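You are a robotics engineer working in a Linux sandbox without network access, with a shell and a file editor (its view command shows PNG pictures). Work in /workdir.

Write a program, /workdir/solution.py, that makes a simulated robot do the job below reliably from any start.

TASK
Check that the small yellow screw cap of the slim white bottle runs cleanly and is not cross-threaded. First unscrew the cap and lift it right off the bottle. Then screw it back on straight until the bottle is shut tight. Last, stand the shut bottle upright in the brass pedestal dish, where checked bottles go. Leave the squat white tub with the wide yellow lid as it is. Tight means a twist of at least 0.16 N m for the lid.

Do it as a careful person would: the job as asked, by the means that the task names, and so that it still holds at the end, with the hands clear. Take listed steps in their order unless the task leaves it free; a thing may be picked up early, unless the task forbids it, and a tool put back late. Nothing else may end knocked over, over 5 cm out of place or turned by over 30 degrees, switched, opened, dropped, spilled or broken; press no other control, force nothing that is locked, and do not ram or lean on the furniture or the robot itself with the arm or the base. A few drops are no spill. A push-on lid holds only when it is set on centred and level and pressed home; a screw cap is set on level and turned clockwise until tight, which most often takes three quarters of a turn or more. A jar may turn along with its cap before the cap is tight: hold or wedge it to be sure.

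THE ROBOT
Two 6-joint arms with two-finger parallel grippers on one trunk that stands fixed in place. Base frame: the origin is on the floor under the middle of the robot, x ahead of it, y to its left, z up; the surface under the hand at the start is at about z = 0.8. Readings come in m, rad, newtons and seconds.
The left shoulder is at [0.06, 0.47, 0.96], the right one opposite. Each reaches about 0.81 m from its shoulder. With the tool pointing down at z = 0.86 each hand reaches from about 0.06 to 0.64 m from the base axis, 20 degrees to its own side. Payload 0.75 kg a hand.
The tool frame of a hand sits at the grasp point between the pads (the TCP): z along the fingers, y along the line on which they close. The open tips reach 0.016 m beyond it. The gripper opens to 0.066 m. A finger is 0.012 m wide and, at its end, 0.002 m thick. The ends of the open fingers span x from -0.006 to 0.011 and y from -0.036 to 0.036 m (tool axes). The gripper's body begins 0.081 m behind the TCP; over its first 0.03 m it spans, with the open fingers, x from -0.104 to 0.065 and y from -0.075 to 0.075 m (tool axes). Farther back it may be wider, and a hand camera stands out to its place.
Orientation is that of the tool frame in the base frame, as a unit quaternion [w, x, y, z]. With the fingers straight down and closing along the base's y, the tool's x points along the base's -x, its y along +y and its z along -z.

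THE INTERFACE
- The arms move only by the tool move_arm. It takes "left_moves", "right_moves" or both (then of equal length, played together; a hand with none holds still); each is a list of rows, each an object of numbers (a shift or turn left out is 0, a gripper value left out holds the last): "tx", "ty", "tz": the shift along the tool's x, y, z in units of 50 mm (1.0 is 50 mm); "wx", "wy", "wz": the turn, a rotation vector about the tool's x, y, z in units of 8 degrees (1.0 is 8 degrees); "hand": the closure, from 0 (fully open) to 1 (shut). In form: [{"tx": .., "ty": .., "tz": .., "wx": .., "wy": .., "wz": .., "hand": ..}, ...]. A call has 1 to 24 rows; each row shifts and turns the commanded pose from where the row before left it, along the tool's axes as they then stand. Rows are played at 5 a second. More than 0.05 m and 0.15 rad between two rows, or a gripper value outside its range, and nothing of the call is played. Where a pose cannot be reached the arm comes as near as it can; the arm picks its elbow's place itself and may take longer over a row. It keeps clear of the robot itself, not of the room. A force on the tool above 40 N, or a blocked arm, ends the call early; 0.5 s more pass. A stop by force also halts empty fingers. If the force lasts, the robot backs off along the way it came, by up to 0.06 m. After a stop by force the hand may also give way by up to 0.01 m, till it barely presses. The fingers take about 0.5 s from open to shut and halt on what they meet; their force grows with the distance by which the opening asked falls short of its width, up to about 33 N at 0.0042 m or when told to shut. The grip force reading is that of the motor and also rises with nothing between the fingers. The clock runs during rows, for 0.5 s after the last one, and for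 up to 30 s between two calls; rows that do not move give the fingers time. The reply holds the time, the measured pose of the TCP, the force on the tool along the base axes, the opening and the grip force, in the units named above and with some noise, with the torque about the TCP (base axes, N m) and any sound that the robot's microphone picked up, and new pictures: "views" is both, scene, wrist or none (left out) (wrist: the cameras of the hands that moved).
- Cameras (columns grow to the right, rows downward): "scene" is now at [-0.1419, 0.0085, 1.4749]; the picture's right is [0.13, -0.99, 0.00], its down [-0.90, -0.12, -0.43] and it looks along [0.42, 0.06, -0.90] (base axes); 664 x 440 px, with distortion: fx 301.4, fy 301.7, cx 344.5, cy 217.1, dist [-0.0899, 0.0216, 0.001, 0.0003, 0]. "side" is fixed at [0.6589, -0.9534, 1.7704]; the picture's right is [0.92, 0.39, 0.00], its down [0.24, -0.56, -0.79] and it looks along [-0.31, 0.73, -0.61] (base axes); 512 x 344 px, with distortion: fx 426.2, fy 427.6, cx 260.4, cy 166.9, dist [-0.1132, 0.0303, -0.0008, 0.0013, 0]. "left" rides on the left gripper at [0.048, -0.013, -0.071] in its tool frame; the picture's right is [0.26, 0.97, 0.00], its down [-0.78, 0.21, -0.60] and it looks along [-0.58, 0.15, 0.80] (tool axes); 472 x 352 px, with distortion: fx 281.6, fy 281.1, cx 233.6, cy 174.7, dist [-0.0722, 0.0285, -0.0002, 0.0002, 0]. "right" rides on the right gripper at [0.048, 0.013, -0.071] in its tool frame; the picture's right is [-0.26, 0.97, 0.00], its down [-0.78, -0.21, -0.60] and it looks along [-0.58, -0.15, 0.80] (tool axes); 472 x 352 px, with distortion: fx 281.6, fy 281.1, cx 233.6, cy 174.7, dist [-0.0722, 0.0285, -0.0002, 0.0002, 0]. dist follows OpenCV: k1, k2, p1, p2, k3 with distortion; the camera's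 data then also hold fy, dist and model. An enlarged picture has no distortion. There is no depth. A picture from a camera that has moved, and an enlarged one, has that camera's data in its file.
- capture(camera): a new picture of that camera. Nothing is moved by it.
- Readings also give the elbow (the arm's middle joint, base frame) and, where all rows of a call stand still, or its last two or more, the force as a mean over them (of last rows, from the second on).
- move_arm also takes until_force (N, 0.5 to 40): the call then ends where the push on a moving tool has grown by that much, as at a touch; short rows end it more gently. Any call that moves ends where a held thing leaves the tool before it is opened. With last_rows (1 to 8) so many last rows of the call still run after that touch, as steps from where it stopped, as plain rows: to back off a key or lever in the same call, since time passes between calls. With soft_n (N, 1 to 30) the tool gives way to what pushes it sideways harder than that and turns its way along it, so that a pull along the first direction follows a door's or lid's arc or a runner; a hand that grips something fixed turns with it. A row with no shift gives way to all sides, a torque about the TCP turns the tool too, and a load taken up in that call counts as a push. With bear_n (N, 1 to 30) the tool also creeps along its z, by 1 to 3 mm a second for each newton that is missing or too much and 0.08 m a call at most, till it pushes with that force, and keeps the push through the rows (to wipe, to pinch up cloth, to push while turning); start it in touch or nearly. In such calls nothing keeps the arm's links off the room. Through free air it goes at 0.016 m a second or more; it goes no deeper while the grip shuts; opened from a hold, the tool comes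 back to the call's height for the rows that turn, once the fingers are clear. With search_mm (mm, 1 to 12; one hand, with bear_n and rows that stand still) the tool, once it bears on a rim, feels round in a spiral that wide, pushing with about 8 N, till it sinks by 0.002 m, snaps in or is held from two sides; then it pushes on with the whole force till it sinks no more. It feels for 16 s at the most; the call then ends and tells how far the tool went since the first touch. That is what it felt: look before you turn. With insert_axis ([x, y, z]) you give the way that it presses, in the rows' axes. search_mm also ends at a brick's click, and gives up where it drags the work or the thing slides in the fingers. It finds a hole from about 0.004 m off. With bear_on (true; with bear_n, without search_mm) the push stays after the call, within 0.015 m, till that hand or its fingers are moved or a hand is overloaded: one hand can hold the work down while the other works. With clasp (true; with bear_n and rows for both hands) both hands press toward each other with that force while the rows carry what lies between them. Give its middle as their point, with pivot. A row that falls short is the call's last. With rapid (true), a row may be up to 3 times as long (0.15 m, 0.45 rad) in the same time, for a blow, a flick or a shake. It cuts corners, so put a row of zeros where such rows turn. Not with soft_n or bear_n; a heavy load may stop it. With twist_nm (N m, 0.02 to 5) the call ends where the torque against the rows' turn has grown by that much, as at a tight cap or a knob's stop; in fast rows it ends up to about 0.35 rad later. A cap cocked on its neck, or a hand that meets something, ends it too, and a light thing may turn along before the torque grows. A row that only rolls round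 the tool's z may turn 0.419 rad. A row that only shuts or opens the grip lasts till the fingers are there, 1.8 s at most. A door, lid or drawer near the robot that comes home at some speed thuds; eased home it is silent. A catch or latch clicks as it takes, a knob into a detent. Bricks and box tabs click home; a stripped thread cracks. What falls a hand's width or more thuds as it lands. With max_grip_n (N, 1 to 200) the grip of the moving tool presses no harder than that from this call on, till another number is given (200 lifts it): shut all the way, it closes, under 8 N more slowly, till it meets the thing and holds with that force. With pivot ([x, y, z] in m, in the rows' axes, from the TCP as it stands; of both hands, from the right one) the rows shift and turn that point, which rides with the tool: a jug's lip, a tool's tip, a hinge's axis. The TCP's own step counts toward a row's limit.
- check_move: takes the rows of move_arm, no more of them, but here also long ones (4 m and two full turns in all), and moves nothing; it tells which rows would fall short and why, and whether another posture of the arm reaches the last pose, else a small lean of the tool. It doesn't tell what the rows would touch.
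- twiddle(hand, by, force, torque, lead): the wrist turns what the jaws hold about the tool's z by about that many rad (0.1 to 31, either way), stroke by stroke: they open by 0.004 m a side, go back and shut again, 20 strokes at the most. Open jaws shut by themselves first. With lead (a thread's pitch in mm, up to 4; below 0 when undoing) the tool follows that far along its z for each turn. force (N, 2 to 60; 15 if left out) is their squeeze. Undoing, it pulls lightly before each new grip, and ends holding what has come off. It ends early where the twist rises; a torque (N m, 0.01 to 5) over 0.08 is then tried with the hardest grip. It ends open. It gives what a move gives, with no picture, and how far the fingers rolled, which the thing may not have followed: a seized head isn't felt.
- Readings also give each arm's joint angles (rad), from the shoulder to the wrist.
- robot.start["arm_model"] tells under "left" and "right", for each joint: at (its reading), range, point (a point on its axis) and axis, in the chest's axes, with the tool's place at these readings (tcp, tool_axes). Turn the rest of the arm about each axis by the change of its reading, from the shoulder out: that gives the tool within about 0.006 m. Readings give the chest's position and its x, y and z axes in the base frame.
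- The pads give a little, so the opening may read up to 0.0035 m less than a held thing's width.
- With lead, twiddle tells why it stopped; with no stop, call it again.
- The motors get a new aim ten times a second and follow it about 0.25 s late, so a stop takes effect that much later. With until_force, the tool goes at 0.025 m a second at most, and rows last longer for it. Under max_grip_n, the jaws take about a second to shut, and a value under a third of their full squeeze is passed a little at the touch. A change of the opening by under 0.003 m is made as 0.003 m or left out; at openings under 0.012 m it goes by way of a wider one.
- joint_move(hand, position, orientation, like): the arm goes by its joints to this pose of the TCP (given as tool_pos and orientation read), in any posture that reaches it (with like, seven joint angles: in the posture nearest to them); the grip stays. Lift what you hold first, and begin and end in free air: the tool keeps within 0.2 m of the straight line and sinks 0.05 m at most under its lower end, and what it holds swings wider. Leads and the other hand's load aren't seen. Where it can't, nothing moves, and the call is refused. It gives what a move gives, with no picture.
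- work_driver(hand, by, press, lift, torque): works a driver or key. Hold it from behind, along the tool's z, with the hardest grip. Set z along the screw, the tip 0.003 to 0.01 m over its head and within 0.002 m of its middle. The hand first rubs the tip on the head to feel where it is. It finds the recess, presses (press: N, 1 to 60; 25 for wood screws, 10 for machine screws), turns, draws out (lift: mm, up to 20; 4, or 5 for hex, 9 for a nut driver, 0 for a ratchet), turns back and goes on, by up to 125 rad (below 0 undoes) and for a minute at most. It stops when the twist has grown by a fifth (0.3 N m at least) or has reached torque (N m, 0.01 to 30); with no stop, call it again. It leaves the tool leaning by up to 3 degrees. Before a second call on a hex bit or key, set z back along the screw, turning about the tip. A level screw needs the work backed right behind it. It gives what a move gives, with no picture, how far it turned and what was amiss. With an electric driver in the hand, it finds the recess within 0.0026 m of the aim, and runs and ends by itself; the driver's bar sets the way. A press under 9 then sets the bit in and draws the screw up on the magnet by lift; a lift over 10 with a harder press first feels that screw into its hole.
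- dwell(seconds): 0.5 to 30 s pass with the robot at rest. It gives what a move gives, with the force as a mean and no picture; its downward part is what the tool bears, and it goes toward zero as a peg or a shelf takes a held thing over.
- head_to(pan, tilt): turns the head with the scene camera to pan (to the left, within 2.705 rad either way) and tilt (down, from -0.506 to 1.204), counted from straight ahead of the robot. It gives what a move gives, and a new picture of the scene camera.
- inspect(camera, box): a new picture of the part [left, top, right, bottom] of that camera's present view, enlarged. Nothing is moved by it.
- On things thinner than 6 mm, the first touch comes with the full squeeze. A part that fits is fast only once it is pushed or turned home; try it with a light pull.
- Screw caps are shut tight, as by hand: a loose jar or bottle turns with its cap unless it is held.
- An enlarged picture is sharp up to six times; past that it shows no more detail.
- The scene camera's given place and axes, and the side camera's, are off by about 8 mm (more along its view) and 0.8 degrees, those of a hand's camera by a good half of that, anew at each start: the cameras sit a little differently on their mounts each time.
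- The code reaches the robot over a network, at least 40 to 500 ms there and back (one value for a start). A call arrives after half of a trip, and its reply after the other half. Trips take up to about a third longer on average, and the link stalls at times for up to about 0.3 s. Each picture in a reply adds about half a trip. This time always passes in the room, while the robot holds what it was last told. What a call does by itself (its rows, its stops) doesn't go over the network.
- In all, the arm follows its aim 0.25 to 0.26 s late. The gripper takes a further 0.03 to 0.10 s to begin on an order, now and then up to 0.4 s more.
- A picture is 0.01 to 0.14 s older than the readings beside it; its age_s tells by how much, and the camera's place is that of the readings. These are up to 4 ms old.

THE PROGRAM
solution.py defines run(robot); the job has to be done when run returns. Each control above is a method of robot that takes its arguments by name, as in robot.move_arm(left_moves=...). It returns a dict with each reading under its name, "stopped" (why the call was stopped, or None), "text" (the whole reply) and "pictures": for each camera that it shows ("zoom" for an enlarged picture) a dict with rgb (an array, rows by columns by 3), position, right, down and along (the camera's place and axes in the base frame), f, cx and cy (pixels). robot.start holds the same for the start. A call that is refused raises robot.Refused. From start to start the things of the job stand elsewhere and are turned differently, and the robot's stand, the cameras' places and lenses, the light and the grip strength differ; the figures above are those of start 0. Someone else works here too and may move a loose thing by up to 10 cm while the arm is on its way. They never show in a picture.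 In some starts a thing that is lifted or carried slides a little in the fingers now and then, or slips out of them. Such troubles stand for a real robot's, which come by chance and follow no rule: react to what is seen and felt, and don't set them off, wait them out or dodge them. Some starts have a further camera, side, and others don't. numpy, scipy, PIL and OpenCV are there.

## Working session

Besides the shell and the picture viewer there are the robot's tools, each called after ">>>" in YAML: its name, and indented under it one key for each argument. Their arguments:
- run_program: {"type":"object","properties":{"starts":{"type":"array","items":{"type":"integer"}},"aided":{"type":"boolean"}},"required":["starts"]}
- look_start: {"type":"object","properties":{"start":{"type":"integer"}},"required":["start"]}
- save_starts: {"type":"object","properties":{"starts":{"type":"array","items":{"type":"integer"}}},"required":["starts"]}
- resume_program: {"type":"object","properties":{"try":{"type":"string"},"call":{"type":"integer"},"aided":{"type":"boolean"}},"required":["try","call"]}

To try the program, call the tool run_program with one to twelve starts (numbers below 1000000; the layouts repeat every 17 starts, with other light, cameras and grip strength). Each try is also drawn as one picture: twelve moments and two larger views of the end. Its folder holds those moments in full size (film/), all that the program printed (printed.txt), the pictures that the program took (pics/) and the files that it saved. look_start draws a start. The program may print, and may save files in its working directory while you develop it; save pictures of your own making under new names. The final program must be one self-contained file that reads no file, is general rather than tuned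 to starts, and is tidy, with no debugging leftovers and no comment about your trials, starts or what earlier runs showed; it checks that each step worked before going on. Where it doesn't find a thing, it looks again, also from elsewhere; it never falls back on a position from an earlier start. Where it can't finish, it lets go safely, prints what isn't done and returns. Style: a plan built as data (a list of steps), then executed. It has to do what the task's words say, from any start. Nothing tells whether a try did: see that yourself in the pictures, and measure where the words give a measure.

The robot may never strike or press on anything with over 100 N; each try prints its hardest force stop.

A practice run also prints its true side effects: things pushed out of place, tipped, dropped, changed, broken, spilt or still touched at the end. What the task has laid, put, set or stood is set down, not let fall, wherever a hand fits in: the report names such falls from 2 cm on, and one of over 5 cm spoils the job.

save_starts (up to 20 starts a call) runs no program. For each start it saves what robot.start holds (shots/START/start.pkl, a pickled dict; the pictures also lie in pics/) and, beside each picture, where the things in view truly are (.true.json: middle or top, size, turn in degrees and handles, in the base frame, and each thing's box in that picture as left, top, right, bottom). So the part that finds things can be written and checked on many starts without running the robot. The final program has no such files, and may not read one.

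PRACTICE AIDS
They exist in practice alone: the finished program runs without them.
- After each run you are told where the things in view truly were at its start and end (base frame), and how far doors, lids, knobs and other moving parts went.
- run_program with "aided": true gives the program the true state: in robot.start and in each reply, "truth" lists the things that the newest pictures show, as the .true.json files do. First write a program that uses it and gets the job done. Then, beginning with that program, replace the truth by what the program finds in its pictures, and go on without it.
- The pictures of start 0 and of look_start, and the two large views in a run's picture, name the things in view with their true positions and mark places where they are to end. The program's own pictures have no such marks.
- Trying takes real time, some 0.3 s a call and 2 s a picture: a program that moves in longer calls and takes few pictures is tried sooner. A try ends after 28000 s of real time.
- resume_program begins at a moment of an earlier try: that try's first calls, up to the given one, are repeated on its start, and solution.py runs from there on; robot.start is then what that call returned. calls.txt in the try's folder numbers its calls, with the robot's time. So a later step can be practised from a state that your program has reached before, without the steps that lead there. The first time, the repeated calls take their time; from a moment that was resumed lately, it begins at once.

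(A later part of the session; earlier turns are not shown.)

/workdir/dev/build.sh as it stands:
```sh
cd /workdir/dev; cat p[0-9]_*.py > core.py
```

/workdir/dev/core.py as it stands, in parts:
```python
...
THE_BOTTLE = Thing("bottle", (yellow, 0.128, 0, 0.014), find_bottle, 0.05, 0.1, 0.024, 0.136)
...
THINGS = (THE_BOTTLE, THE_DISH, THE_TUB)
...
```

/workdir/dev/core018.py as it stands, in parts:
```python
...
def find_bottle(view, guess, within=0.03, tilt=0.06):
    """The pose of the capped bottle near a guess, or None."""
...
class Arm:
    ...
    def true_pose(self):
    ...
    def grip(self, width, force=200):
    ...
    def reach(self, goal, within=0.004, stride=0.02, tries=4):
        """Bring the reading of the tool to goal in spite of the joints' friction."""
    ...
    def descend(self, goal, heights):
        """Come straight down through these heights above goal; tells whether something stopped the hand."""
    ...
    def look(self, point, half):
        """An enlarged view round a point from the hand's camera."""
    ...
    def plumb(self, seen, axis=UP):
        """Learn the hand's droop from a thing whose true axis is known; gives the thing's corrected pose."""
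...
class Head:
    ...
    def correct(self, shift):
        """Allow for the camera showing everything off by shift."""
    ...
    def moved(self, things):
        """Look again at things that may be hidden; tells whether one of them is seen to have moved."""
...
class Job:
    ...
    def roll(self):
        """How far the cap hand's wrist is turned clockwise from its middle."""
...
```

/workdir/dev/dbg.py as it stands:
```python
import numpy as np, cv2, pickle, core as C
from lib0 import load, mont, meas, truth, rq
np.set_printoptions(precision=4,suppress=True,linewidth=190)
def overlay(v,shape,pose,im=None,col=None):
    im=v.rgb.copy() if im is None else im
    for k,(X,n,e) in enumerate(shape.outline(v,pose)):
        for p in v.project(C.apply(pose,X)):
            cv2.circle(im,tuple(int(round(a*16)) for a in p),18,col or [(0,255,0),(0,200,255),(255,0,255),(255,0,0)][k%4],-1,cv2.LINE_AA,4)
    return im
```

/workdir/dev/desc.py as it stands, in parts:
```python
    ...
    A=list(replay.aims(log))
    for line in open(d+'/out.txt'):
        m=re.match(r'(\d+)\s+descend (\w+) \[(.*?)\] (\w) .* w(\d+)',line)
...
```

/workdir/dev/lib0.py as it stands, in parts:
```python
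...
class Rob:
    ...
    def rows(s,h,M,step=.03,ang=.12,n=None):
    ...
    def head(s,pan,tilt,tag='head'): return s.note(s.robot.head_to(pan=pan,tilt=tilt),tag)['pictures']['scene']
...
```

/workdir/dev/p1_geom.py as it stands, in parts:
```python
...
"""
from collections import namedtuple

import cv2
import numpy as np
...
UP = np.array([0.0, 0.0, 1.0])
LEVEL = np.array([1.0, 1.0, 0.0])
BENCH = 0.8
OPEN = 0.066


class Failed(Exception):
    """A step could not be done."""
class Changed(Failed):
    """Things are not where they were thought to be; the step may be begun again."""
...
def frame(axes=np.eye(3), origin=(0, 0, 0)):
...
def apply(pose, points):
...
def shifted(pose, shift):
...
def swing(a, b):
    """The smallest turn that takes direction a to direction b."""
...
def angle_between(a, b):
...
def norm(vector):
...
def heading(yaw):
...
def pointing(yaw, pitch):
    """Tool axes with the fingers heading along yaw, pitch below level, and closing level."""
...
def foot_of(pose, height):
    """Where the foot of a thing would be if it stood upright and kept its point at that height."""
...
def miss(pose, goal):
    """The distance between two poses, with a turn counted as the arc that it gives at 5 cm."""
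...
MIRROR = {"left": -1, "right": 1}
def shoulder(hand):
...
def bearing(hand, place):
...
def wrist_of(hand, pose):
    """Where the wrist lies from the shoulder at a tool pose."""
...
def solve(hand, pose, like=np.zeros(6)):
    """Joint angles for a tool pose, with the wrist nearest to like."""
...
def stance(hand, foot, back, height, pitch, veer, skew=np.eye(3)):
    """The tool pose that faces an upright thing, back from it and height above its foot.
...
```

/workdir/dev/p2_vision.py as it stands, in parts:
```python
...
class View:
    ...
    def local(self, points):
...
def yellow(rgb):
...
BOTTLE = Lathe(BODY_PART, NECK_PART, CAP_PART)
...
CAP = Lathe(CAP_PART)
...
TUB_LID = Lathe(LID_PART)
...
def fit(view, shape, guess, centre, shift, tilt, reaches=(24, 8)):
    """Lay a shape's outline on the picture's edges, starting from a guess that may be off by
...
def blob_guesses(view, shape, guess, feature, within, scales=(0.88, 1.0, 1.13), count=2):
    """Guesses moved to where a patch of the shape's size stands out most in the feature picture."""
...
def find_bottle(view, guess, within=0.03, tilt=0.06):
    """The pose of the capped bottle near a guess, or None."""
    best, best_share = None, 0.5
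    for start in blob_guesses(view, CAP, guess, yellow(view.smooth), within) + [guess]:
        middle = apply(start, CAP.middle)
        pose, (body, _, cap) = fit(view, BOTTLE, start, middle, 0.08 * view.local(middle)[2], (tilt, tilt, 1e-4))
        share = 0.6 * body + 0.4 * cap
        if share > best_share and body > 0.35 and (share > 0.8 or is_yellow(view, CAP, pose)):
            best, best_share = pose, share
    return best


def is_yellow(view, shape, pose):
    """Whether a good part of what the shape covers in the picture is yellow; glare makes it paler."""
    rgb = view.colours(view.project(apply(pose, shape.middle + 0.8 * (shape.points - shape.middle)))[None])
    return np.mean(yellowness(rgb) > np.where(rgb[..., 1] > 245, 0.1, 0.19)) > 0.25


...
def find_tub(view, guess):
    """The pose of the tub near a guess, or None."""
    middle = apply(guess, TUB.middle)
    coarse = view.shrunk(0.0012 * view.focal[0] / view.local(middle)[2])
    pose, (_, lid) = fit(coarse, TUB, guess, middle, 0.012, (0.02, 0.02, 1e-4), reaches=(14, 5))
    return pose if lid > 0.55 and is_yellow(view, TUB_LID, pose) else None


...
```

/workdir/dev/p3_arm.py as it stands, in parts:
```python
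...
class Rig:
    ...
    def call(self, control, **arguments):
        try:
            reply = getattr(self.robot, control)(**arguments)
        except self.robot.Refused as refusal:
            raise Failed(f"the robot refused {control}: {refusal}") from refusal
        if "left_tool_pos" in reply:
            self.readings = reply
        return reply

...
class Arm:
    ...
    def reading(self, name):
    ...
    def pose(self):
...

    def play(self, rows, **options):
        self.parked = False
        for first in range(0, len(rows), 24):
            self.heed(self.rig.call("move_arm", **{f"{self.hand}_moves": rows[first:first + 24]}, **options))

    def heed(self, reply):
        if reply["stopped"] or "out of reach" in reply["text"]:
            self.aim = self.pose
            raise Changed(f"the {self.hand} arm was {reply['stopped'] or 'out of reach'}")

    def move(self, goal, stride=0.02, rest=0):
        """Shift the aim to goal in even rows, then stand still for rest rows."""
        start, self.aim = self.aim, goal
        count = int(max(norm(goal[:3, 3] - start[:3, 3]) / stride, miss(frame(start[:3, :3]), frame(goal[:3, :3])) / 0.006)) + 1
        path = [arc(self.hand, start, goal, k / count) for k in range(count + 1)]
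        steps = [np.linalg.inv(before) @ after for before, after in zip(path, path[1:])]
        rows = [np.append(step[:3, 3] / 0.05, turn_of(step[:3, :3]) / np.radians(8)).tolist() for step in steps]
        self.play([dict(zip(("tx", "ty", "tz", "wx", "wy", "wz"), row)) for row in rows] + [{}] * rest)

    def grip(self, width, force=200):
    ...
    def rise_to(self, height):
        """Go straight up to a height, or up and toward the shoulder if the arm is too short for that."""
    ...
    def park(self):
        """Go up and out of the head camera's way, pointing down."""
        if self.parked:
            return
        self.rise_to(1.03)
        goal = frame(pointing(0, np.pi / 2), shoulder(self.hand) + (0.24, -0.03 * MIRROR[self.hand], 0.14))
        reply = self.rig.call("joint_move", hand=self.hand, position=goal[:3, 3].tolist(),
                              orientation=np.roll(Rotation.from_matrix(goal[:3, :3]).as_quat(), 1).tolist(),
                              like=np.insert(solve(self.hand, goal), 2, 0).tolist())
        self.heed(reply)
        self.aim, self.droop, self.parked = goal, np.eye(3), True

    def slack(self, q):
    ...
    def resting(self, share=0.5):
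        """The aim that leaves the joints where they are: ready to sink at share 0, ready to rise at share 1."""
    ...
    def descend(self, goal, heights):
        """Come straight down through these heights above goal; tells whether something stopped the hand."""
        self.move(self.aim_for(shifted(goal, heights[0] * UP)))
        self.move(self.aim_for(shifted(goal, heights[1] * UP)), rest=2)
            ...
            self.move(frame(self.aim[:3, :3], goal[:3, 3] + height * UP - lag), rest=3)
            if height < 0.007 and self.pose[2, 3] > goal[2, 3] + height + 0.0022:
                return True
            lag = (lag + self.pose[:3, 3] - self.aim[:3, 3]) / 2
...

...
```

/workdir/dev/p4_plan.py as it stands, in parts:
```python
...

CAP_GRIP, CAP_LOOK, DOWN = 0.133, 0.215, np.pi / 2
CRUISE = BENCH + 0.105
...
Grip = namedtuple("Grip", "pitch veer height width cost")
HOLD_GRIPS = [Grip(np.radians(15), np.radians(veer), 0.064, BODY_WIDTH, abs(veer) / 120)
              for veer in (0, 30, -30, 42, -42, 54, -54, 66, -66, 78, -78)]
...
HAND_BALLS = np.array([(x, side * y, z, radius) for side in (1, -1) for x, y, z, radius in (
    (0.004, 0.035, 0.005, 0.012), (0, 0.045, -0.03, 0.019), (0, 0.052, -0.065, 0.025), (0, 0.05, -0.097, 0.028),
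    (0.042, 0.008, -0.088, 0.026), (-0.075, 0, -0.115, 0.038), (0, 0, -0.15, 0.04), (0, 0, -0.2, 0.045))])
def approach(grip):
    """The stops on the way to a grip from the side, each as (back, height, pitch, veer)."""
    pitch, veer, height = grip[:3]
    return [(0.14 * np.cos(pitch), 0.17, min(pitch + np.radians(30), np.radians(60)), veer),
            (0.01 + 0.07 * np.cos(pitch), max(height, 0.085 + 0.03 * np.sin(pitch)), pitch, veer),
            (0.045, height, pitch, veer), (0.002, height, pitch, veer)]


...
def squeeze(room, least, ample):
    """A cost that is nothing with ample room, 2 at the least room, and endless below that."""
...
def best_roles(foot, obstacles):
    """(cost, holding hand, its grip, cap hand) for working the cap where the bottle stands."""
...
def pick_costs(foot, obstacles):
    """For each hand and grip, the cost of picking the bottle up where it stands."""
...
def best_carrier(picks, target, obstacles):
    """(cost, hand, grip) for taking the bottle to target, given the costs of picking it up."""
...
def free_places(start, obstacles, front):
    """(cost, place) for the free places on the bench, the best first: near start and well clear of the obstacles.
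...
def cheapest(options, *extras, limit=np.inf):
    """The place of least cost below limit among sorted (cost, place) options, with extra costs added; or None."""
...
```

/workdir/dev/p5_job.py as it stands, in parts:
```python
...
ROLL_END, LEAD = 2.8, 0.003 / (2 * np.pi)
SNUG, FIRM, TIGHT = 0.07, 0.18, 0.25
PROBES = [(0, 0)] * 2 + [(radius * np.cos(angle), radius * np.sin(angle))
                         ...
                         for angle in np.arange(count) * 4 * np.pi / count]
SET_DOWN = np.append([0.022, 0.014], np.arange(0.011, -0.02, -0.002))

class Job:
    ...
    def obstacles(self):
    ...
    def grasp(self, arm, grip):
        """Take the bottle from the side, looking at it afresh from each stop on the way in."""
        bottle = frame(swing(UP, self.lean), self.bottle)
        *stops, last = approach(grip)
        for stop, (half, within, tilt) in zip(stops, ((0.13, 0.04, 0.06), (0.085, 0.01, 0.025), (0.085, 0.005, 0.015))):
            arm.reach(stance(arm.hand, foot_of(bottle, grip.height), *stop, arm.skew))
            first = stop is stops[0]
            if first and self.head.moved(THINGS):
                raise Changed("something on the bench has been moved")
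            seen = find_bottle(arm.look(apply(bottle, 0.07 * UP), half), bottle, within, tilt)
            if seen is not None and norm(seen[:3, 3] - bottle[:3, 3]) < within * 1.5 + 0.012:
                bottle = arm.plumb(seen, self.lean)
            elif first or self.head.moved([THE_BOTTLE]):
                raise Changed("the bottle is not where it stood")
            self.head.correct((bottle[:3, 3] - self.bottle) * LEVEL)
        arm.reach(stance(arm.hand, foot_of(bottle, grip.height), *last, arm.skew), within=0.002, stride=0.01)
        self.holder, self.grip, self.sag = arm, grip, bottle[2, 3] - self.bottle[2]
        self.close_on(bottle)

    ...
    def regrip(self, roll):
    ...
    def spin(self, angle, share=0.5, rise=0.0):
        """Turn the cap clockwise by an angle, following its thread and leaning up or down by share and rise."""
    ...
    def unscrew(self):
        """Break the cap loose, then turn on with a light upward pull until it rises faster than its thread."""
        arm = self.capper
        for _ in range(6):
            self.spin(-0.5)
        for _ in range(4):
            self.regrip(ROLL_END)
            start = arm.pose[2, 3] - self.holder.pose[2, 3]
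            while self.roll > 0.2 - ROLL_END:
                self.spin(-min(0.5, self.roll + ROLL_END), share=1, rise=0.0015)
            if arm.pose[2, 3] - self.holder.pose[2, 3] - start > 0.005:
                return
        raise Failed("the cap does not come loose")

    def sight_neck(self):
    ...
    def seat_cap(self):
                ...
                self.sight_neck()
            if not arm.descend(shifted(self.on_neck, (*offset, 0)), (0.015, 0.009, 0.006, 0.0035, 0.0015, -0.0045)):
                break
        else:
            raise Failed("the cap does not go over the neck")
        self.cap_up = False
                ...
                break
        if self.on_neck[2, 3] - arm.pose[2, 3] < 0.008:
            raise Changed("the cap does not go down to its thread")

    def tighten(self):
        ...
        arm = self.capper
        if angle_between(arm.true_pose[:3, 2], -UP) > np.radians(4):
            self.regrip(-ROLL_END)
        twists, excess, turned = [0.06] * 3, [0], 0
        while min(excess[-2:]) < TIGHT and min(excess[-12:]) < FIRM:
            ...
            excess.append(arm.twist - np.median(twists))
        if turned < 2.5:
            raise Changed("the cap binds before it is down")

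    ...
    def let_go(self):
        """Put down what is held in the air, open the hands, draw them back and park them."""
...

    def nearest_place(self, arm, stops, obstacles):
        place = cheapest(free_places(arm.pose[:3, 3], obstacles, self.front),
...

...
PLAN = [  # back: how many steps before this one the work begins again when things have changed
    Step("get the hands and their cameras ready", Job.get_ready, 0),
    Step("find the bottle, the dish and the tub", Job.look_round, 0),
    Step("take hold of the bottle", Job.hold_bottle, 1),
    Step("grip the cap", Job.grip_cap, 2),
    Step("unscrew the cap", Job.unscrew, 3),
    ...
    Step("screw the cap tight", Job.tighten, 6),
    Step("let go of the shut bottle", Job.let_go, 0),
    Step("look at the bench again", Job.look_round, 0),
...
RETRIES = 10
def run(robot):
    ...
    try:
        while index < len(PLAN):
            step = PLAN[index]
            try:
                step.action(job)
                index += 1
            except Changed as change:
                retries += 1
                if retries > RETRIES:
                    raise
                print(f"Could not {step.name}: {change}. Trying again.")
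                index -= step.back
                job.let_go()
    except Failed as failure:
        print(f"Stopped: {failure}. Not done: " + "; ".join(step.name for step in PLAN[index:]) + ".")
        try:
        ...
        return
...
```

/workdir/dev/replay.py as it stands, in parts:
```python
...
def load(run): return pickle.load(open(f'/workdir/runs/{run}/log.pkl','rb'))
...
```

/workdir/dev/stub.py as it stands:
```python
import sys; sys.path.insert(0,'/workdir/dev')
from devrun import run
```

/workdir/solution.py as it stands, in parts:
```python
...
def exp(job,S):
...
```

View /workdir/runs/021_start3/film.png

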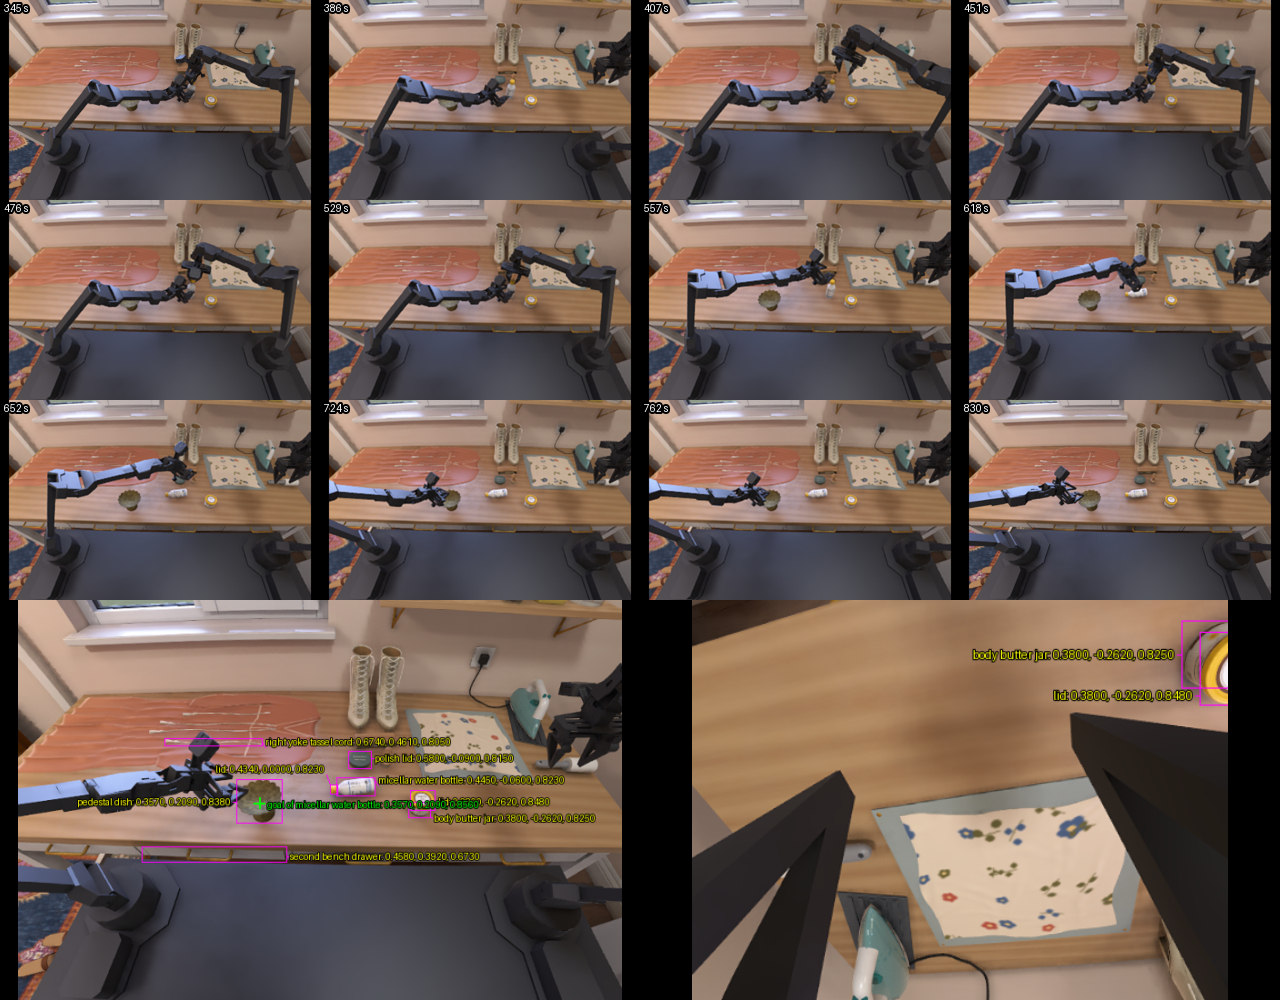

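```bash
cd /workdir/dev; cp stub.py ../solution.py; python3 - <<'E'
import re
def sub(f,a,b,n=1):
    s=open(f).read(); assert s.count(a)>=1,(f,a); open(f,'w').write(s.replace(a,b) if n==0 else s.replace(a,b,n))
# ---- arm
f='p3_arm.py'
sub(f,'''            raise Failed(f"the robot refused {control}: {refusal}") from refusal''','''            raise Changed(f"the robot refused {control}: {refusal}") from refusal''')
sub(f,'''    def play(self, rows, **options):
        self.parked = False
        for first in range(0, len(rows), 24):
            self.heed(self.rig.call("move_arm", **{f"{self.hand}_moves": rows[first:first + 24]}, **options))

    def heed(self, reply):
        if reply["stopped"] or "out of reach" in reply["text"]:
            self.aim = self.pose
            raise Changed(f"the {self.hand} arm was {reply['stopped'] or 'out of reach'}")

''','''    def order(self, control, **arguments):
        """Tells whether the arm could follow the order to its end; a stop on the way is raised."""
        reply = self.rig.call(control, **arguments)
        if reply["stopped"]:
            self.aim = self.pose
            raise Changed(f"the {self.hand} arm was {reply['stopped'].split(';')[0]}")
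        return "out of reach" not in reply["text"]

    def play(self, rows, **options):
        return all(self.order("move_arm", **{f"{self.hand}_moves": rows[first:first + 24]}, **options)
                   for first in range(0, len(rows), 24))

    def jump(self, goal, like=np.zeros(6)):
        """Take the aim to goal joint by joint, in the posture nearest to like."""
        self.parked = False
        self.order("joint_move", hand=self.hand, position=goal[:3, 3].tolist(),
                   orientation=np.roll(Rotation.from_matrix(goal[:3, :3]).as_quat(), 1).tolist(),
                   like=np.insert(solve(self.hand, goal, like), 2, 0).tolist())
        self.aim = goal

''')
sub(f,'''        """Shift the aim to goal in even rows, then stand still for rest rows."""
        start, self.aim = self.aim, goal
''','''        """Shift the aim to goal in even rows, then stand still for rest rows.

        Rows can fall short where the wrist is straight; the joints themselves then go the rest of the way.
        """
        start, self.aim, self.parked = self.aim, goal, False
''')
sub(f,'''        self.play([dict(zip(("tx", "ty", "tz", "wx", "wy", "wz"), row)) for row in rows] + [{}] * rest)
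''','''        if not self.play([dict(zip(("tx", "ty", "tz", "wx", "wy", "wz"), row)) for row in rows] + [{}] * rest):
            self.aim = self.resting()
            self.jump(goal, self.joints)
''')
sub(f,'''        if self.parked:
            return
        self.rise_to(1.03)
        goal = frame(pointing(0, np.pi / 2), shoulder(self.hand) + (0.24, -0.03 * MIRROR[self.hand], 0.14))
        reply = self.rig.call("joint_move", hand=self.hand, position=goal[:3, 3].tolist(),
                              orientation=np.roll(Rotation.from_matrix(goal[:3, :3]).as_quat(), 1).tolist(),
                              like=np.insert(solve(self.hand, goal), 2, 0).tolist())
        self.heed(reply)
        self.aim, self.droop, self.parked = goal, np.eye(3), True
''','''        self.rise_to(1.03)
        self.jump(frame(pointing(0, DOWN), shoulder(self.hand) + (0.24, -0.03 * MIRROR[self.hand], 0.14)))
        self.droop, self.parked = np.eye(3), True
''')
sub(f,'''            if height < 0.007 and self.pose[2, 3] > goal[2, 3] + height + 0.0022:
                return True''','''            stalled = self.pose[2, 3] > goal[2, 3] + height + 0.0022
            if height < 0.008 and stalled and self.reading("ft_force")[2] > 9:
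                return True''')
sub('p1_geom.py','OPEN = 0.066\n','OPEN = 0.066\nDOWN = np.pi / 2\n')
# ---- vision
f='p2_vision.py'
sub(f,'''    best, best_share = None, 0.5
    for start in blob_guesses(view, CAP, guess, yellow(view.smooth), within) + [guess]:
        middle = apply(start, CAP.middle)
        pose, (body, _, cap) = fit(view, BOTTLE, start, middle, 0.08 * view.local(middle)[2], (tilt, tilt, 1e-4))
        share = 0.6 * body + 0.4 * cap
        if share > best_share and body > 0.35 and (share > 0.8 or is_yellow(view, CAP, pose)):
            best, best_share = pose, share
    return best
''','''    best, best_merit = None, 0
    for start in blob_guesses(view, CAP, guess, yellow(view.smooth), within) + [guess]:
        middle = apply(start, CAP.middle)
        pose, (body, _, cap) = fit(view, BOTTLE, start, middle, 0.08 * view.local(middle)[2], (tilt, tilt, 1e-4))
        share, colour = 0.6 * body + 0.4 * cap, yellow_share(view, CAP, pose)
        if body > 0.35 and share > (0.5 if colour > 0.25 else 0.85) and share + 0.3 * colour > best_merit:
            best, best_merit = pose, share + 0.3 * colour
    return best
''')
sub(f,'''def is_yellow(view, shape, pose):
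    """Whether a good part of what the shape covers in the picture is yellow; glare makes it paler."""''','''def yellow_share(view, shape, pose):
    """How much of what the shape covers in the picture is yellow; glare makes it paler."""''')
sub(f,"0.1, 0.19)) > 0.25","0.1, 0.19))")
sub(f,"is_yellow(view, TUB_LID, pose)","yellow_share(view, TUB_LID, pose) > 0.25")
# ---- plan
f='p4_plan.py'
sub(f,"CAP_GRIP, CAP_LOOK, DOWN = 0.133, 0.215, np.pi / 2","CAP_GRIP, CAP_LOOK = 0.134, 0.215")
sub(f,"Grip(np.radians(15), np.radians(veer), 0.064,","Grip(np.radians(7), np.radians(veer), 0.074,")
sub(f,"(0.14 * np.cos(pitch), 0.17, min(pitch + np.radians(30), np.radians(60)), veer)","(0.14 * np.cos(pitch), 0.17, np.radians(62), veer)")
sub(f,"(0.045, height, pitch, veer), (0.002, height, pitch, veer)]","(0.045, height, pitch, veer), (0.003, height, pitch, veer)]")
E
grep -n "first, \|def awk" -A12 p4_plan.py | sed -n 1,20p; cat /tmp/g.py /tmp/i.py | head -70
```

```text
40:def awkwardness(hand, foot, stops, obstacles):
41-    """How near these stops come to the ends of the arm's reach and to the obstacles."""
42-    poses = [stance(hand, foot, *stop) for stop in stops]
43-    spans = [norm(wrist_of(hand, pose)) for pose in poses]
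44-    ahead = min(wrist_of(hand, pose) @ heading(bearing(hand, foot)) for pose in poses)
45-    cost = squeeze(-max(spans), -0.588, -0.555) + squeeze(min(spans), 0.14, 0.22) + squeeze(ahead, 0.06, 0.12)
46-    balls = np.concatenate([apply(pose, HAND_BALLS[:, :3]) for pose in poses])
47-    for thing, place in obstacles.items():
48-        beside = np.maximum(np.hypot(*(balls - place)[:, :2].T) - thing.radius, 0)
49-        above = np.maximum(balls[:, 2] - BENCH - thing.height, 0)
50-        cost += squeeze((np.hypot(beside, above) - np.tile(HAND_BALLS[:, 3], len(poses))).min(), 0.004, 0.03)
51-    return cost
52-
import sys,json,time; sys.path.insert(0,'/workdir/dev')
from dbg import *
def lay(s):
    T=json.load(open(f'/workdir/shots/{s}/pics/000_scene.true.json'))['things']
    g=lambda k:np.r_[[t for t in T if k in t['name'] and 'centre' in t][0]['centre'][:2],.8]
    return g('bottle'),g('dish'),g('jar')
def detail(hand,foot,stops,ob):
    poses=[C.stance(hand,foot,*s) for s in stops]
    sp=[C.norm(C.wrist_of(hand,p)) for p in poses]
    out=[np.round(sp,3)]
    for th,pl in ob.items():
        ds=[]
        for p in poses:
            b=C.apply(p,C.HAND_BALLS[:,:3])
            d=np.hypot(np.maximum(np.hypot(*(b-pl)[:,:2].T)-th.radius,0),np.maximum(b[:,2]-.8-th.height,0))-C.HAND_BALLS[:,3]
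            ds.append((round(d.min()*1e3),int(d.argmin()%8)))
        out.append((th.name,ds))
    return out
if __name__=='__main__':
  b,d,t=lay(6); ob={C.THE_DISH:d,C.THE_TUB:t}
  for h in C.HANDS:
    for p in np.radians([15,30,45,60,70]):
        print(h,round(np.degrees(p)),detail(h,b,C.approach(p)+C.delivery(p,b),ob))
import sys; sys.path.insert(0,'/tmp')
from g import *
for s in map(int,sys.argv[1:]):
  b,d,t=lay(s); ob={C.THE_DISH:d,C.THE_TUB:t}; print(s,b,d,t)
  for x in np.arange(.5,.2,-.02):
    r=''
    for y in np.arange(.36,-.37,-.02):
        p=np.array([x,y,.8]); c=C.best_roles(p,ob)
        r+=' D' if C.norm(p-d)<.066 else ' T' if C.norm(p-t)<.036 else ' B' if C.norm(p-b)<.015 else ' .' if c[0]==np.inf else c[1][0]+str(int(c[0]))
    print('%.2f'%x,r)
```

```bash
cd /workdir/dev; cat > ed.py <<'E'
def sub(f,a,b,n=1):
    s=open(f).read(); assert s.count(a)>=1,(f,a); open(f,'w').write(s.replace(a,b) if n==0 else s.replace(a,b,n))
E
python3 - <<'E'
from ed import sub
f='p4_plan.py'
sub(f,'''def awkwardness(hand, foot, stops, obstacles):
    """How near these stops come to the ends of the arm's reach and to the obstacles."""
    poses = [stance(hand, foot, *stop) for stop in stops]
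    spans = [norm(wrist_of(hand, pose)) for pose in poses]
    ahead = min(wrist_of(hand, pose) @ heading(bearing(hand, foot)) for pose in poses)
    cost = squeeze(-max(spans), -0.588, -0.555) + squeeze(min(spans), 0.14, 0.22) + squeeze(ahead, 0.06, 0.12)
    balls = np.concatenate([apply(pose, HAND_BALLS[:, :3]) for pose in poses])
    for thing, place in obstacles.items():
        beside = np.maximum(np.hypot(*(balls - place)[:, :2].T) - thing.radius, 0)
        above = np.maximum(balls[:, 2] - BENCH - thing.height, 0)
        cost += squeeze((np.hypot(beside, above) - np.tile(HAND_BALLS[:, 3], len(poses))).min(), 0.004, 0.03)
    return cost
''','''def cramp(hand, poses, obstacles):
    """The cost of how near these tool poses come to the ends of the arm's reach and to the obstacles."""
    spans = [norm(wrist_of(hand, pose)) for pose in poses]
    ahead = min(wrist_of(hand, pose) @ heading(bearing(hand, poses[-1][:3, 3])) for pose in poses)
    cost = squeeze(-max(spans), -0.588, -0.555) + squeeze(min(spans), 0.14, 0.22) + squeeze(ahead, 0.06, 0.12)
    balls = np.concatenate([apply(pose, HAND_BALLS[:, :3]) for pose in poses])
    for thing, place in obstacles.items():
        beside = np.maximum(np.hypot(*(balls - place)[:, :2].T) - thing.radius, 0)
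        above = np.maximum(balls[:, 2] - BENCH - thing.height, 0)
        cost += squeeze((np.hypot(beside, above) - np.tile(HAND_BALLS[:, 3], len(poses))).min(), 0.004, 0.03)
    return cost


def awkwardness(hand, foot, stops, obstacles):
    """The cost of stops about an upright thing: their cramp, and a straight wrist close to it, which steers badly."""
    poses = [stance(hand, foot, *stop) for stop in stops]
    cost = cramp(hand, poses, obstacles)
    if cost < np.inf:
        joints = [solve(hand, pose) for pose, stop in zip(poses, stops) if stop[2] == stops[-1][2]]
        bends = np.array([q[4] * np.exp(1j * q[3]) for q in joints])
        cost += 1.2 * max(1 - np.abs(np.linspace(bends, np.roll(bends, 1), 9)).min() / 0.15, 0)
    return cost
''')
f='p5_job.py'
sub(f,'''        bottle = frame(swing(UP, self.lean), self.bottle)
        *stops, last = approach(grip)
        for stop, (half, within, tilt) in zip(stops, ((0.13, 0.04, 0.06), (0.085, 0.01, 0.025), (0.085, 0.005, 0.015))):
            arm.reach(stance(arm.hand, foot_of(bottle, grip.height), *stop, arm.skew))
            first = stop is stops[0]
            if first and self.head.moved(THINGS):
                raise Changed("something on the bench has been moved")
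            seen = find_bottle(arm.look(apply(bottle, 0.07 * UP), half), bottle, within, tilt)
            if seen is not None and norm(seen[:3, 3] - bottle[:3, 3]) < within * 1.5 + 0.012:
                bottle = arm.plumb(seen, self.lean)
            elif first or self.head.moved([THE_BOTTLE]):
                raise Changed("the bottle is not where it stood")
            self.head.correct((bottle[:3, 3] - self.bottle) * LEVEL)
''','''        bottle = frame(swing(UP, self.lean), self.bottle)
        *stops, last = approach(grip)
        for stop, (half, within, tilt) in zip(stops, SEARCHES):
            for _ in range(3):
                arm.reach(stance(arm.hand, foot_of(bottle, grip.height), *stop, arm.skew))
                if stop is stops[0] and self.head.moved(THINGS):
                    raise Changed("something on the bench has been moved")
                seen = find_bottle(arm.look(apply(bottle, 0.07 * UP), half), bottle, within, tilt)
                if seen is None or miss(seen, bottle) > 1.5 * within + 0.015:
                    raise Changed("the bottle is not where it stood")
                expected, bottle = bottle, arm.plumb(seen, self.lean)
                self.head.correct((bottle[:3, 3] - self.bottle) * LEVEL)
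                if miss(seen, expected) < within:
                    break
''')
sub(f,'''SET_DOWN =''','''SEARCHES = ((0.15, 0.045, 0.06), (0.09, 0.012, 0.04), (0.085, 0.006, 0.02))  # field of view, doubt of place and of tilt
SET_DOWN =''')
sub(f,'''            if not arm.descend(shifted(self.on_neck, (*offset, 0)), (0.015, 0.009, 0.006, 0.0035, 0.0015, -0.0045)):
                break
''','''            arm.descend(shifted(self.on_neck, (*offset, 0)), (0.015, 0.009, 0.006, 0.0035, 0.0015, -0.0045))
            if arm.pose[2, 3] < self.on_neck[2, 3] - 0.0023:
                break
''')
sub(f,'''        if self.on_neck[2, 3] - arm.pose[2, 3] < 0.008:
            raise Changed("the cap does not go down to its thread")
''','''        if self.on_neck[2, 3] - arm.pose[2, 3] < 0.009 or angle_between(arm.true_pose[:3, 2], -UP) > np.radians(4):
            self.regrip(-ROLL_END)
''')
sub(f,'''        if angle_between(arm.true_pose[:3, 2], -UP) > np.radians(4):
            self.regrip(-ROLL_END)
        twists''','''        twists''')
sub(f,'''        if turned < 2.5:
''','''        if turned < 2.5 or max(excess) > JAMMED:
''')
sub(f,"SNUG, FIRM, TIGHT = 0.07, 0.18, 0.25","SNUG, FIRM, TIGHT, JAMMED = 0.07, 0.18, 0.25, 0.7")
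sub(f,'''        for _ in range(6):
            self.spin(-0.5)
''','''        for _ in range(6):
            self.spin(-0.5, share=1, rise=0.0015)
''')
sub(f,'''    try:
        while index < len(PLAN):
            step = PLAN[index]
            try:
                step.action(job)
                index += 1
            except Changed as change:
                retries += 1
                if retries > RETRIES:
                    raise
                print(f"Could not {step.name}: {change}. Trying again.")
                index -= step.back
                job.let_go()
''','''    try:
        while index < len(PLAN):
            step = PLAN[index]
            try:
                step.action(job)
                index += 1
            except Changed as change:
                retries += 1
                if retries > RETRIES:
                    raise
                print(f"Could not {step.name}: {change}. Trying again.")
                index -= step.back
                job.clear()
''')
sub(f,'''        try:
            job.let_go()
        except Failed as trouble:''','''        try:
            job.clear()
        except Failed as trouble:''')
sub(f,'''    def nearest_place(''','''    def clear(self):
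        """Let go after a mishap, bearing with further ones."""
        for _ in range(2):
            with suppress(Changed):
                return self.let_go()
        self.let_go()

    def nearest_place(''')
sub('p1_geom.py','from collections import namedtuple\n','from collections import namedtuple\nfrom contextlib import suppress\n')
E
sh build.sh; cat > plantest.py <<'E'
import sys,json,time; sys.path.insert(0,'/workdir/dev')
from dbg import *
def lay(s):
    T=json.load(open(f'/workdir/shots/{s}/pics/000_scene.true.json'))['things']
    g=lambda k:np.r_[[t for t in T if k in t['name'] and 'centre' in t][0]['centre'][:2],.8]
    return g('bottle'),g('dish'),g('jar')
G=lambda g:'p%d v%d h%d'%(round(np.degrees(g.pitch)),round(np.degrees(g.veer)),g.height*1e3)
def plan(b,d,t,front):
    ob={C.THE_DISH:d,C.THE_TUB:t}; seat=d+C.DISH_SEAT*C.UP; out=''; ok=True
    car=lambda f,tg:C.best_carrier(C.pick_costs(f,ob),tg,ob)
    def room(b,cost_at):
        picks=C.pick_costs(b,ob)
        p=C.cheapest(C.free_places(b,ob,front),lambda p:C.best_carrier(picks,p,ob)[0],cost_at,limit=cost_at(b)-C.MOVING_COST)
        if p is None: return b,''
        c=car(b,p); return p,' MOVE[%.1f %s %s]->(%.2f %.2f)'%(c[0],c[1][0],G(c[2]),*p[:2])
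    b,o=room(b,lambda p:C.best_roles(p,ob)[0]+min(car(p,seat)[0],C.MOVING_COST+2)); out+=o
    r=C.best_roles(b,ob); out+=' hold %.1f %s %s'%(r[0],r[1][0],G(r[2]))
    b,o=room(b,lambda p:car(p,seat)[0]); out+=o
    c=car(b,seat); out+=' carry %.1f %s %s'%(c[0],c[1][0],G(c[2]))
    return r[0]<np.inf and c[0]<np.inf,out
if __name__=='__main__':
  for s in range(17):
    b,d,t=lay(s); t0=time.time(); front={.33:.2,.38:.25,.43:.3,.415:.3}[round(t[0],3)]
    print(s,*plan(b,d,t,front),'%.1fs'%(time.time()-t0))
E
python3 plantest.py
```

```text
0 True  hold 0.0 r p7 v0 h74 carry 0.6 l p60 v40 h64 0.1s
1 True  hold 1.5 r p7 v0 h74 carry 0.3 l p60 v0 h64 0.1s
2 True  MOVE[0.0 r p60 v0 h64]->(0.35 -0.16) hold 0.2 l p7 v30 h74 carry 0.0 r p60 v0 h64 0.7s
3 True  hold 0.1 l p7 v0 h74 carry 1.4 l p30 v0 h64 0.1s
4 True  hold 0.4 l p7 v30 h74 carry 0.0 r p60 v0 h64 0.1s
5 True  MOVE[0.0 r p60 v0 h64]->(0.30 -0.24) hold 0.0 l p7 v0 h74 carry 0.1 r p60 v0 h64 1.1s
6 True  MOVE[1.5 r p60 v0 h129]->(0.28 0.08) hold 0.5 r p7 v-54 h74 carry 0.0 l p60 v0 h64 1.7s
7 True  hold 0.0 r p7 v0 h74 carry 0.0 l p60 v0 h64 0.1s
8 True  MOVE[0.0 l p45 v0 h64]->(0.35 -0.08) hold 0.0 l p7 v0 h74 carry 0.0 l p60 v0 h64 1.1s
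9 True  hold 0.0 l p7 v0 h74 carry 0.0 l p60 v0 h64 0.2s
10 True  hold 1.3 l p7 v-54 h74 carry 0.1 r p60 v0 h64 0.1s
11 True  hold 0.0 r p7 v0 h74 carry 0.8 l p60 v40 h64 0.1s
12 True  hold 0.0 l p7 v0 h74 carry 0.0 r p60 v0 h64 0.1s
13 True  hold 0.0 l p7 v0 h74 carry 0.0 l p60 v0 h64 0.2s
14 True  MOVE[0.6 r p60 v-40 h64]->(0.26 -0.12) hold 0.0 l p7 v0 h74 carry 0.0 l p60 v0 h64 2.1s
15 True  hold 0.0 l p7 v0 h74 carry 1.0 r p30 v-40 h64 0.1s
16 True  hold 0.0 l p7 v0 h74 carry 1.2 r p30 v0 h64 0.1s
```

```bash
cd /workdir/dev; python3 - <<'E'
from ed import sub
f='p5_job.py'
sub(f,'''                if seen is None or miss(seen, bottle) > 1.5 * within + 0.015:
                    raise Changed("the bottle is not where it stood")
''','''                if seen is None or miss(seen, bottle) > 1.5 * within + 0.015:
                    if stop is not stops[-1] or self.head.moved([THE_BOTTLE]):
                        raise Changed("the bottle is not where it stood")
                    break
''')
sub(f,'''        """Break the cap loose, then turn on with a light upward pull until it rises faster than its thread."""
        arm = self.capper
        for _ in range(6):
            self.spin(-0.5, share=1, rise=0.0015)
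        for _ in range(4):
            self.regrip(ROLL_END)
            start = arm.pose[2, 3] - self.holder.pose[2, 3]
            while self.roll > 0.2 - ROLL_END:
                self.spin(-min(0.5, self.roll + ROLL_END), share=1, rise=0.0015)
            if arm.pose[2, 3] - self.holder.pose[2, 3] - start > 0.005:
                return
        raise Failed("the cap does not come loose")
''','''        """Turn the cap with a light upward pull, stroke by stroke, until it rises faster than its thread."""
        arm = self.capper
        for end in (-0.3, -ROLL_END, -ROLL_END, -ROLL_END, -ROLL_END):
            start = arm.pose[2, 3] - self.holder.pose[2, 3]
            for left in np.arange(self.roll - end, 0.1, -0.5):
                self.spin(-min(left, 0.5), share=1, rise=0.0015)
            if arm.pose[2, 3] - self.holder.pose[2, 3] - start > 0.0055:
                return
            self.regrip(ROLL_END)
        raise Changed("the cap does not come loose")
''')
E
sh build.sh; cat > sumr.py <<'E'
"""python3 sumr.py 022 : one line or so per try"""
import sys,glob,re
for d in sorted(glob.glob(f'/workdir/runs/{sys.argv[1]}_*'),key=lambda d:int(d.split('start')[1])):
    try: L=open(d+'/out.txt').read().split('\n')
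    except OSError: print(d,'no trace'); continue
    g=[' '.join(l.split()[1:]).replace('left','l').replace('right','r').replace('0.0','') for l in L if l.startswith('GRASP')]
    t=[re.search(r' t(\d+)',l) for l in L if l.startswith('STEP')][-1][1]
    tw=[]
    for i,l in enumerate(L):
        if l.startswith('STEP') and 'let go of the shut' in l: tw=[re.search(r'tw (\S+)',x)[1] for x in L[i-4:i] if ' tw ' in x]
    pecks=sum('descend' in l and ' w2' in l for l in L)
    drops=sum('descend' in l and ' w4' in l for l in L)
    jumps=sum('out of reach' in l for l in L)
    end=[l for l in L if l.startswith('END')]
    print(d.split('/')[-1],'t',t,'|',', '.join(g),'| tw',*tw,'pecks',pecks,'sets',drops,'jumps',jumps,'|',end and end[0][19:].split(' dish')[0])
    for l in L:
        if l.startswith('PRINT') and 'Done' not in l or 'Error' in l: print('     ',l[6:170])
E
python3 sumr.py 018
```

```text
018_start1 t 515 | r 30 0 64, r 15 0 64, r 15 0 64, l 60 0 64 | tw 0.42 0.46 pecks 10 sets 2 jumps 0 | [0.1 0.1 0.5] tilt 2
      Could not take hold of the bottle: the right arm was stopped in row 3 (right hand): the force on the tool passed its limit at 40 N (the readings are from after the 
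018_start3 t 804 | l 15 0 64, l 15 0 64, l 15 0 64, l 30 0 64, l 30 0 64, l 30 0 64 | tw 0.31 0.29 0.42 0.36 pecks 3 sets 3 jumps 2 | [-1.1 -0.1 0.5] tilt 2
      Could not set the cap back on straight: the cap does not go down to its thread. Trying again.
      Could not screw the cap tight: the cap binds before it is down. Trying again.
      Could not pick the bottle up: the left arm was stopped in row 10 (left hand): the held thing left the tool; the commanded pose is now the measured one. Trying again
      Could not pick the bottle up: the left arm was stopped in row 12 (left hand): the held thing left the tool; the commanded pose is now the measured one. Trying again
      Could not take the hands clear: the left arm was out of reach. Trying again.
018_start4 t 306 | l 15 0 64, r 60 0 64 | tw 0.30 0.27 0.37 0.38 pecks 1 sets 2 jumps 0 | [1.1 -2.2 0.5] tilt 1
018_start5 t 347 | r 60 0 64, l 15 30 64, r 60 0 64 | tw 0.25 0.27 0.32 0.34 pecks 1 sets 3 jumps 0 | [-1.1 0.  0.5] tilt 1
018_start6 t 298 | l 15 -42 64, l 30 0 0.129 | tw 0.25 0.27 0.38 0.40 pecks 6 sets 0 jumps 0 | [-1.2 1.1 0.5] tilt 2
018_start7 t 306 | r 15 0 64, l 60 0 64 | tw 0.33 0.30 0.33 0.36 pecks 1 sets 2 jumps 0 | [1.2 0. 0.5] tilt 2
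018_start8 t 372 | l 30 0 64, l 15 30 64, l 45 0 64 | tw 0.27 0.31 0.34 0.40 pecks 6 sets 1 jumps 0 | [0. -1.2 0.5] tilt 2
      Could not take hold of the bottle: the left arm was stopped in row 13 (left hand): the held thing left the tool; the commanded pose is now the measured one. Trying 
018_start9 t 249 | l 15 0 64, l 60 0 64 | tw 0.30 0.30 0.35 0.35 pecks 1 sets 1 jumps 0 | [0. 1.1 0.5] tilt 1
018_start11 t 309 | r 15 0 64, l 60 40 64 | tw 0.25 0.30 0.37 0.41 pecks 1 sets 3 jumps 0 | [-0.1 -1.  0.5] tilt 2
018_start12 t 282 | l 15 0 64, r 45 0 64 | tw 0.27 0.27 0.34 0.35 pecks 1 sets 2 jumps 0 | [1. 0. 0.5] tilt 0
018_start13 t 286 | l 15 0 64, l 60 0 64 | tw 0.27 0.30 0.34 0.35 pecks 1 sets 2 jumps 0 | [2.3 -1.1 0.6] tilt 2
018_start14 t 556 | r 60 -40 64, l 15 0 64, l 15 0 64, l 15 0 64, l 15 0 64, l 30 0 64 | tw 0.27 0.27 0.31 0.36 pecks 5 sets 1 jumps 6 | [-62. -335.  -60.5] tilt 0
      Could not set the cap back on straight: the cap does not go down to its thread. Trying again.
      Could not unscrew the cap: the right arm was stopped in row 4 (right hand): the held thing left the tool; the commanded pose is now the measured one. Trying again.
      Could not unscrew the cap: the right arm was stopped in row 4 (right hand): the held thing left the tool; the commanded pose is now the measured one. Trying again.
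      Could not pick the bottle up: the left arm was out of reach. Trying again.
      Stopped: the left arm was out of reach. Not done: look at the bench again; pick the bottle up; bring it over the dish; stand it upright in the dish; take the hands 
      The hands are not clear: the left arm was out of reach.
```

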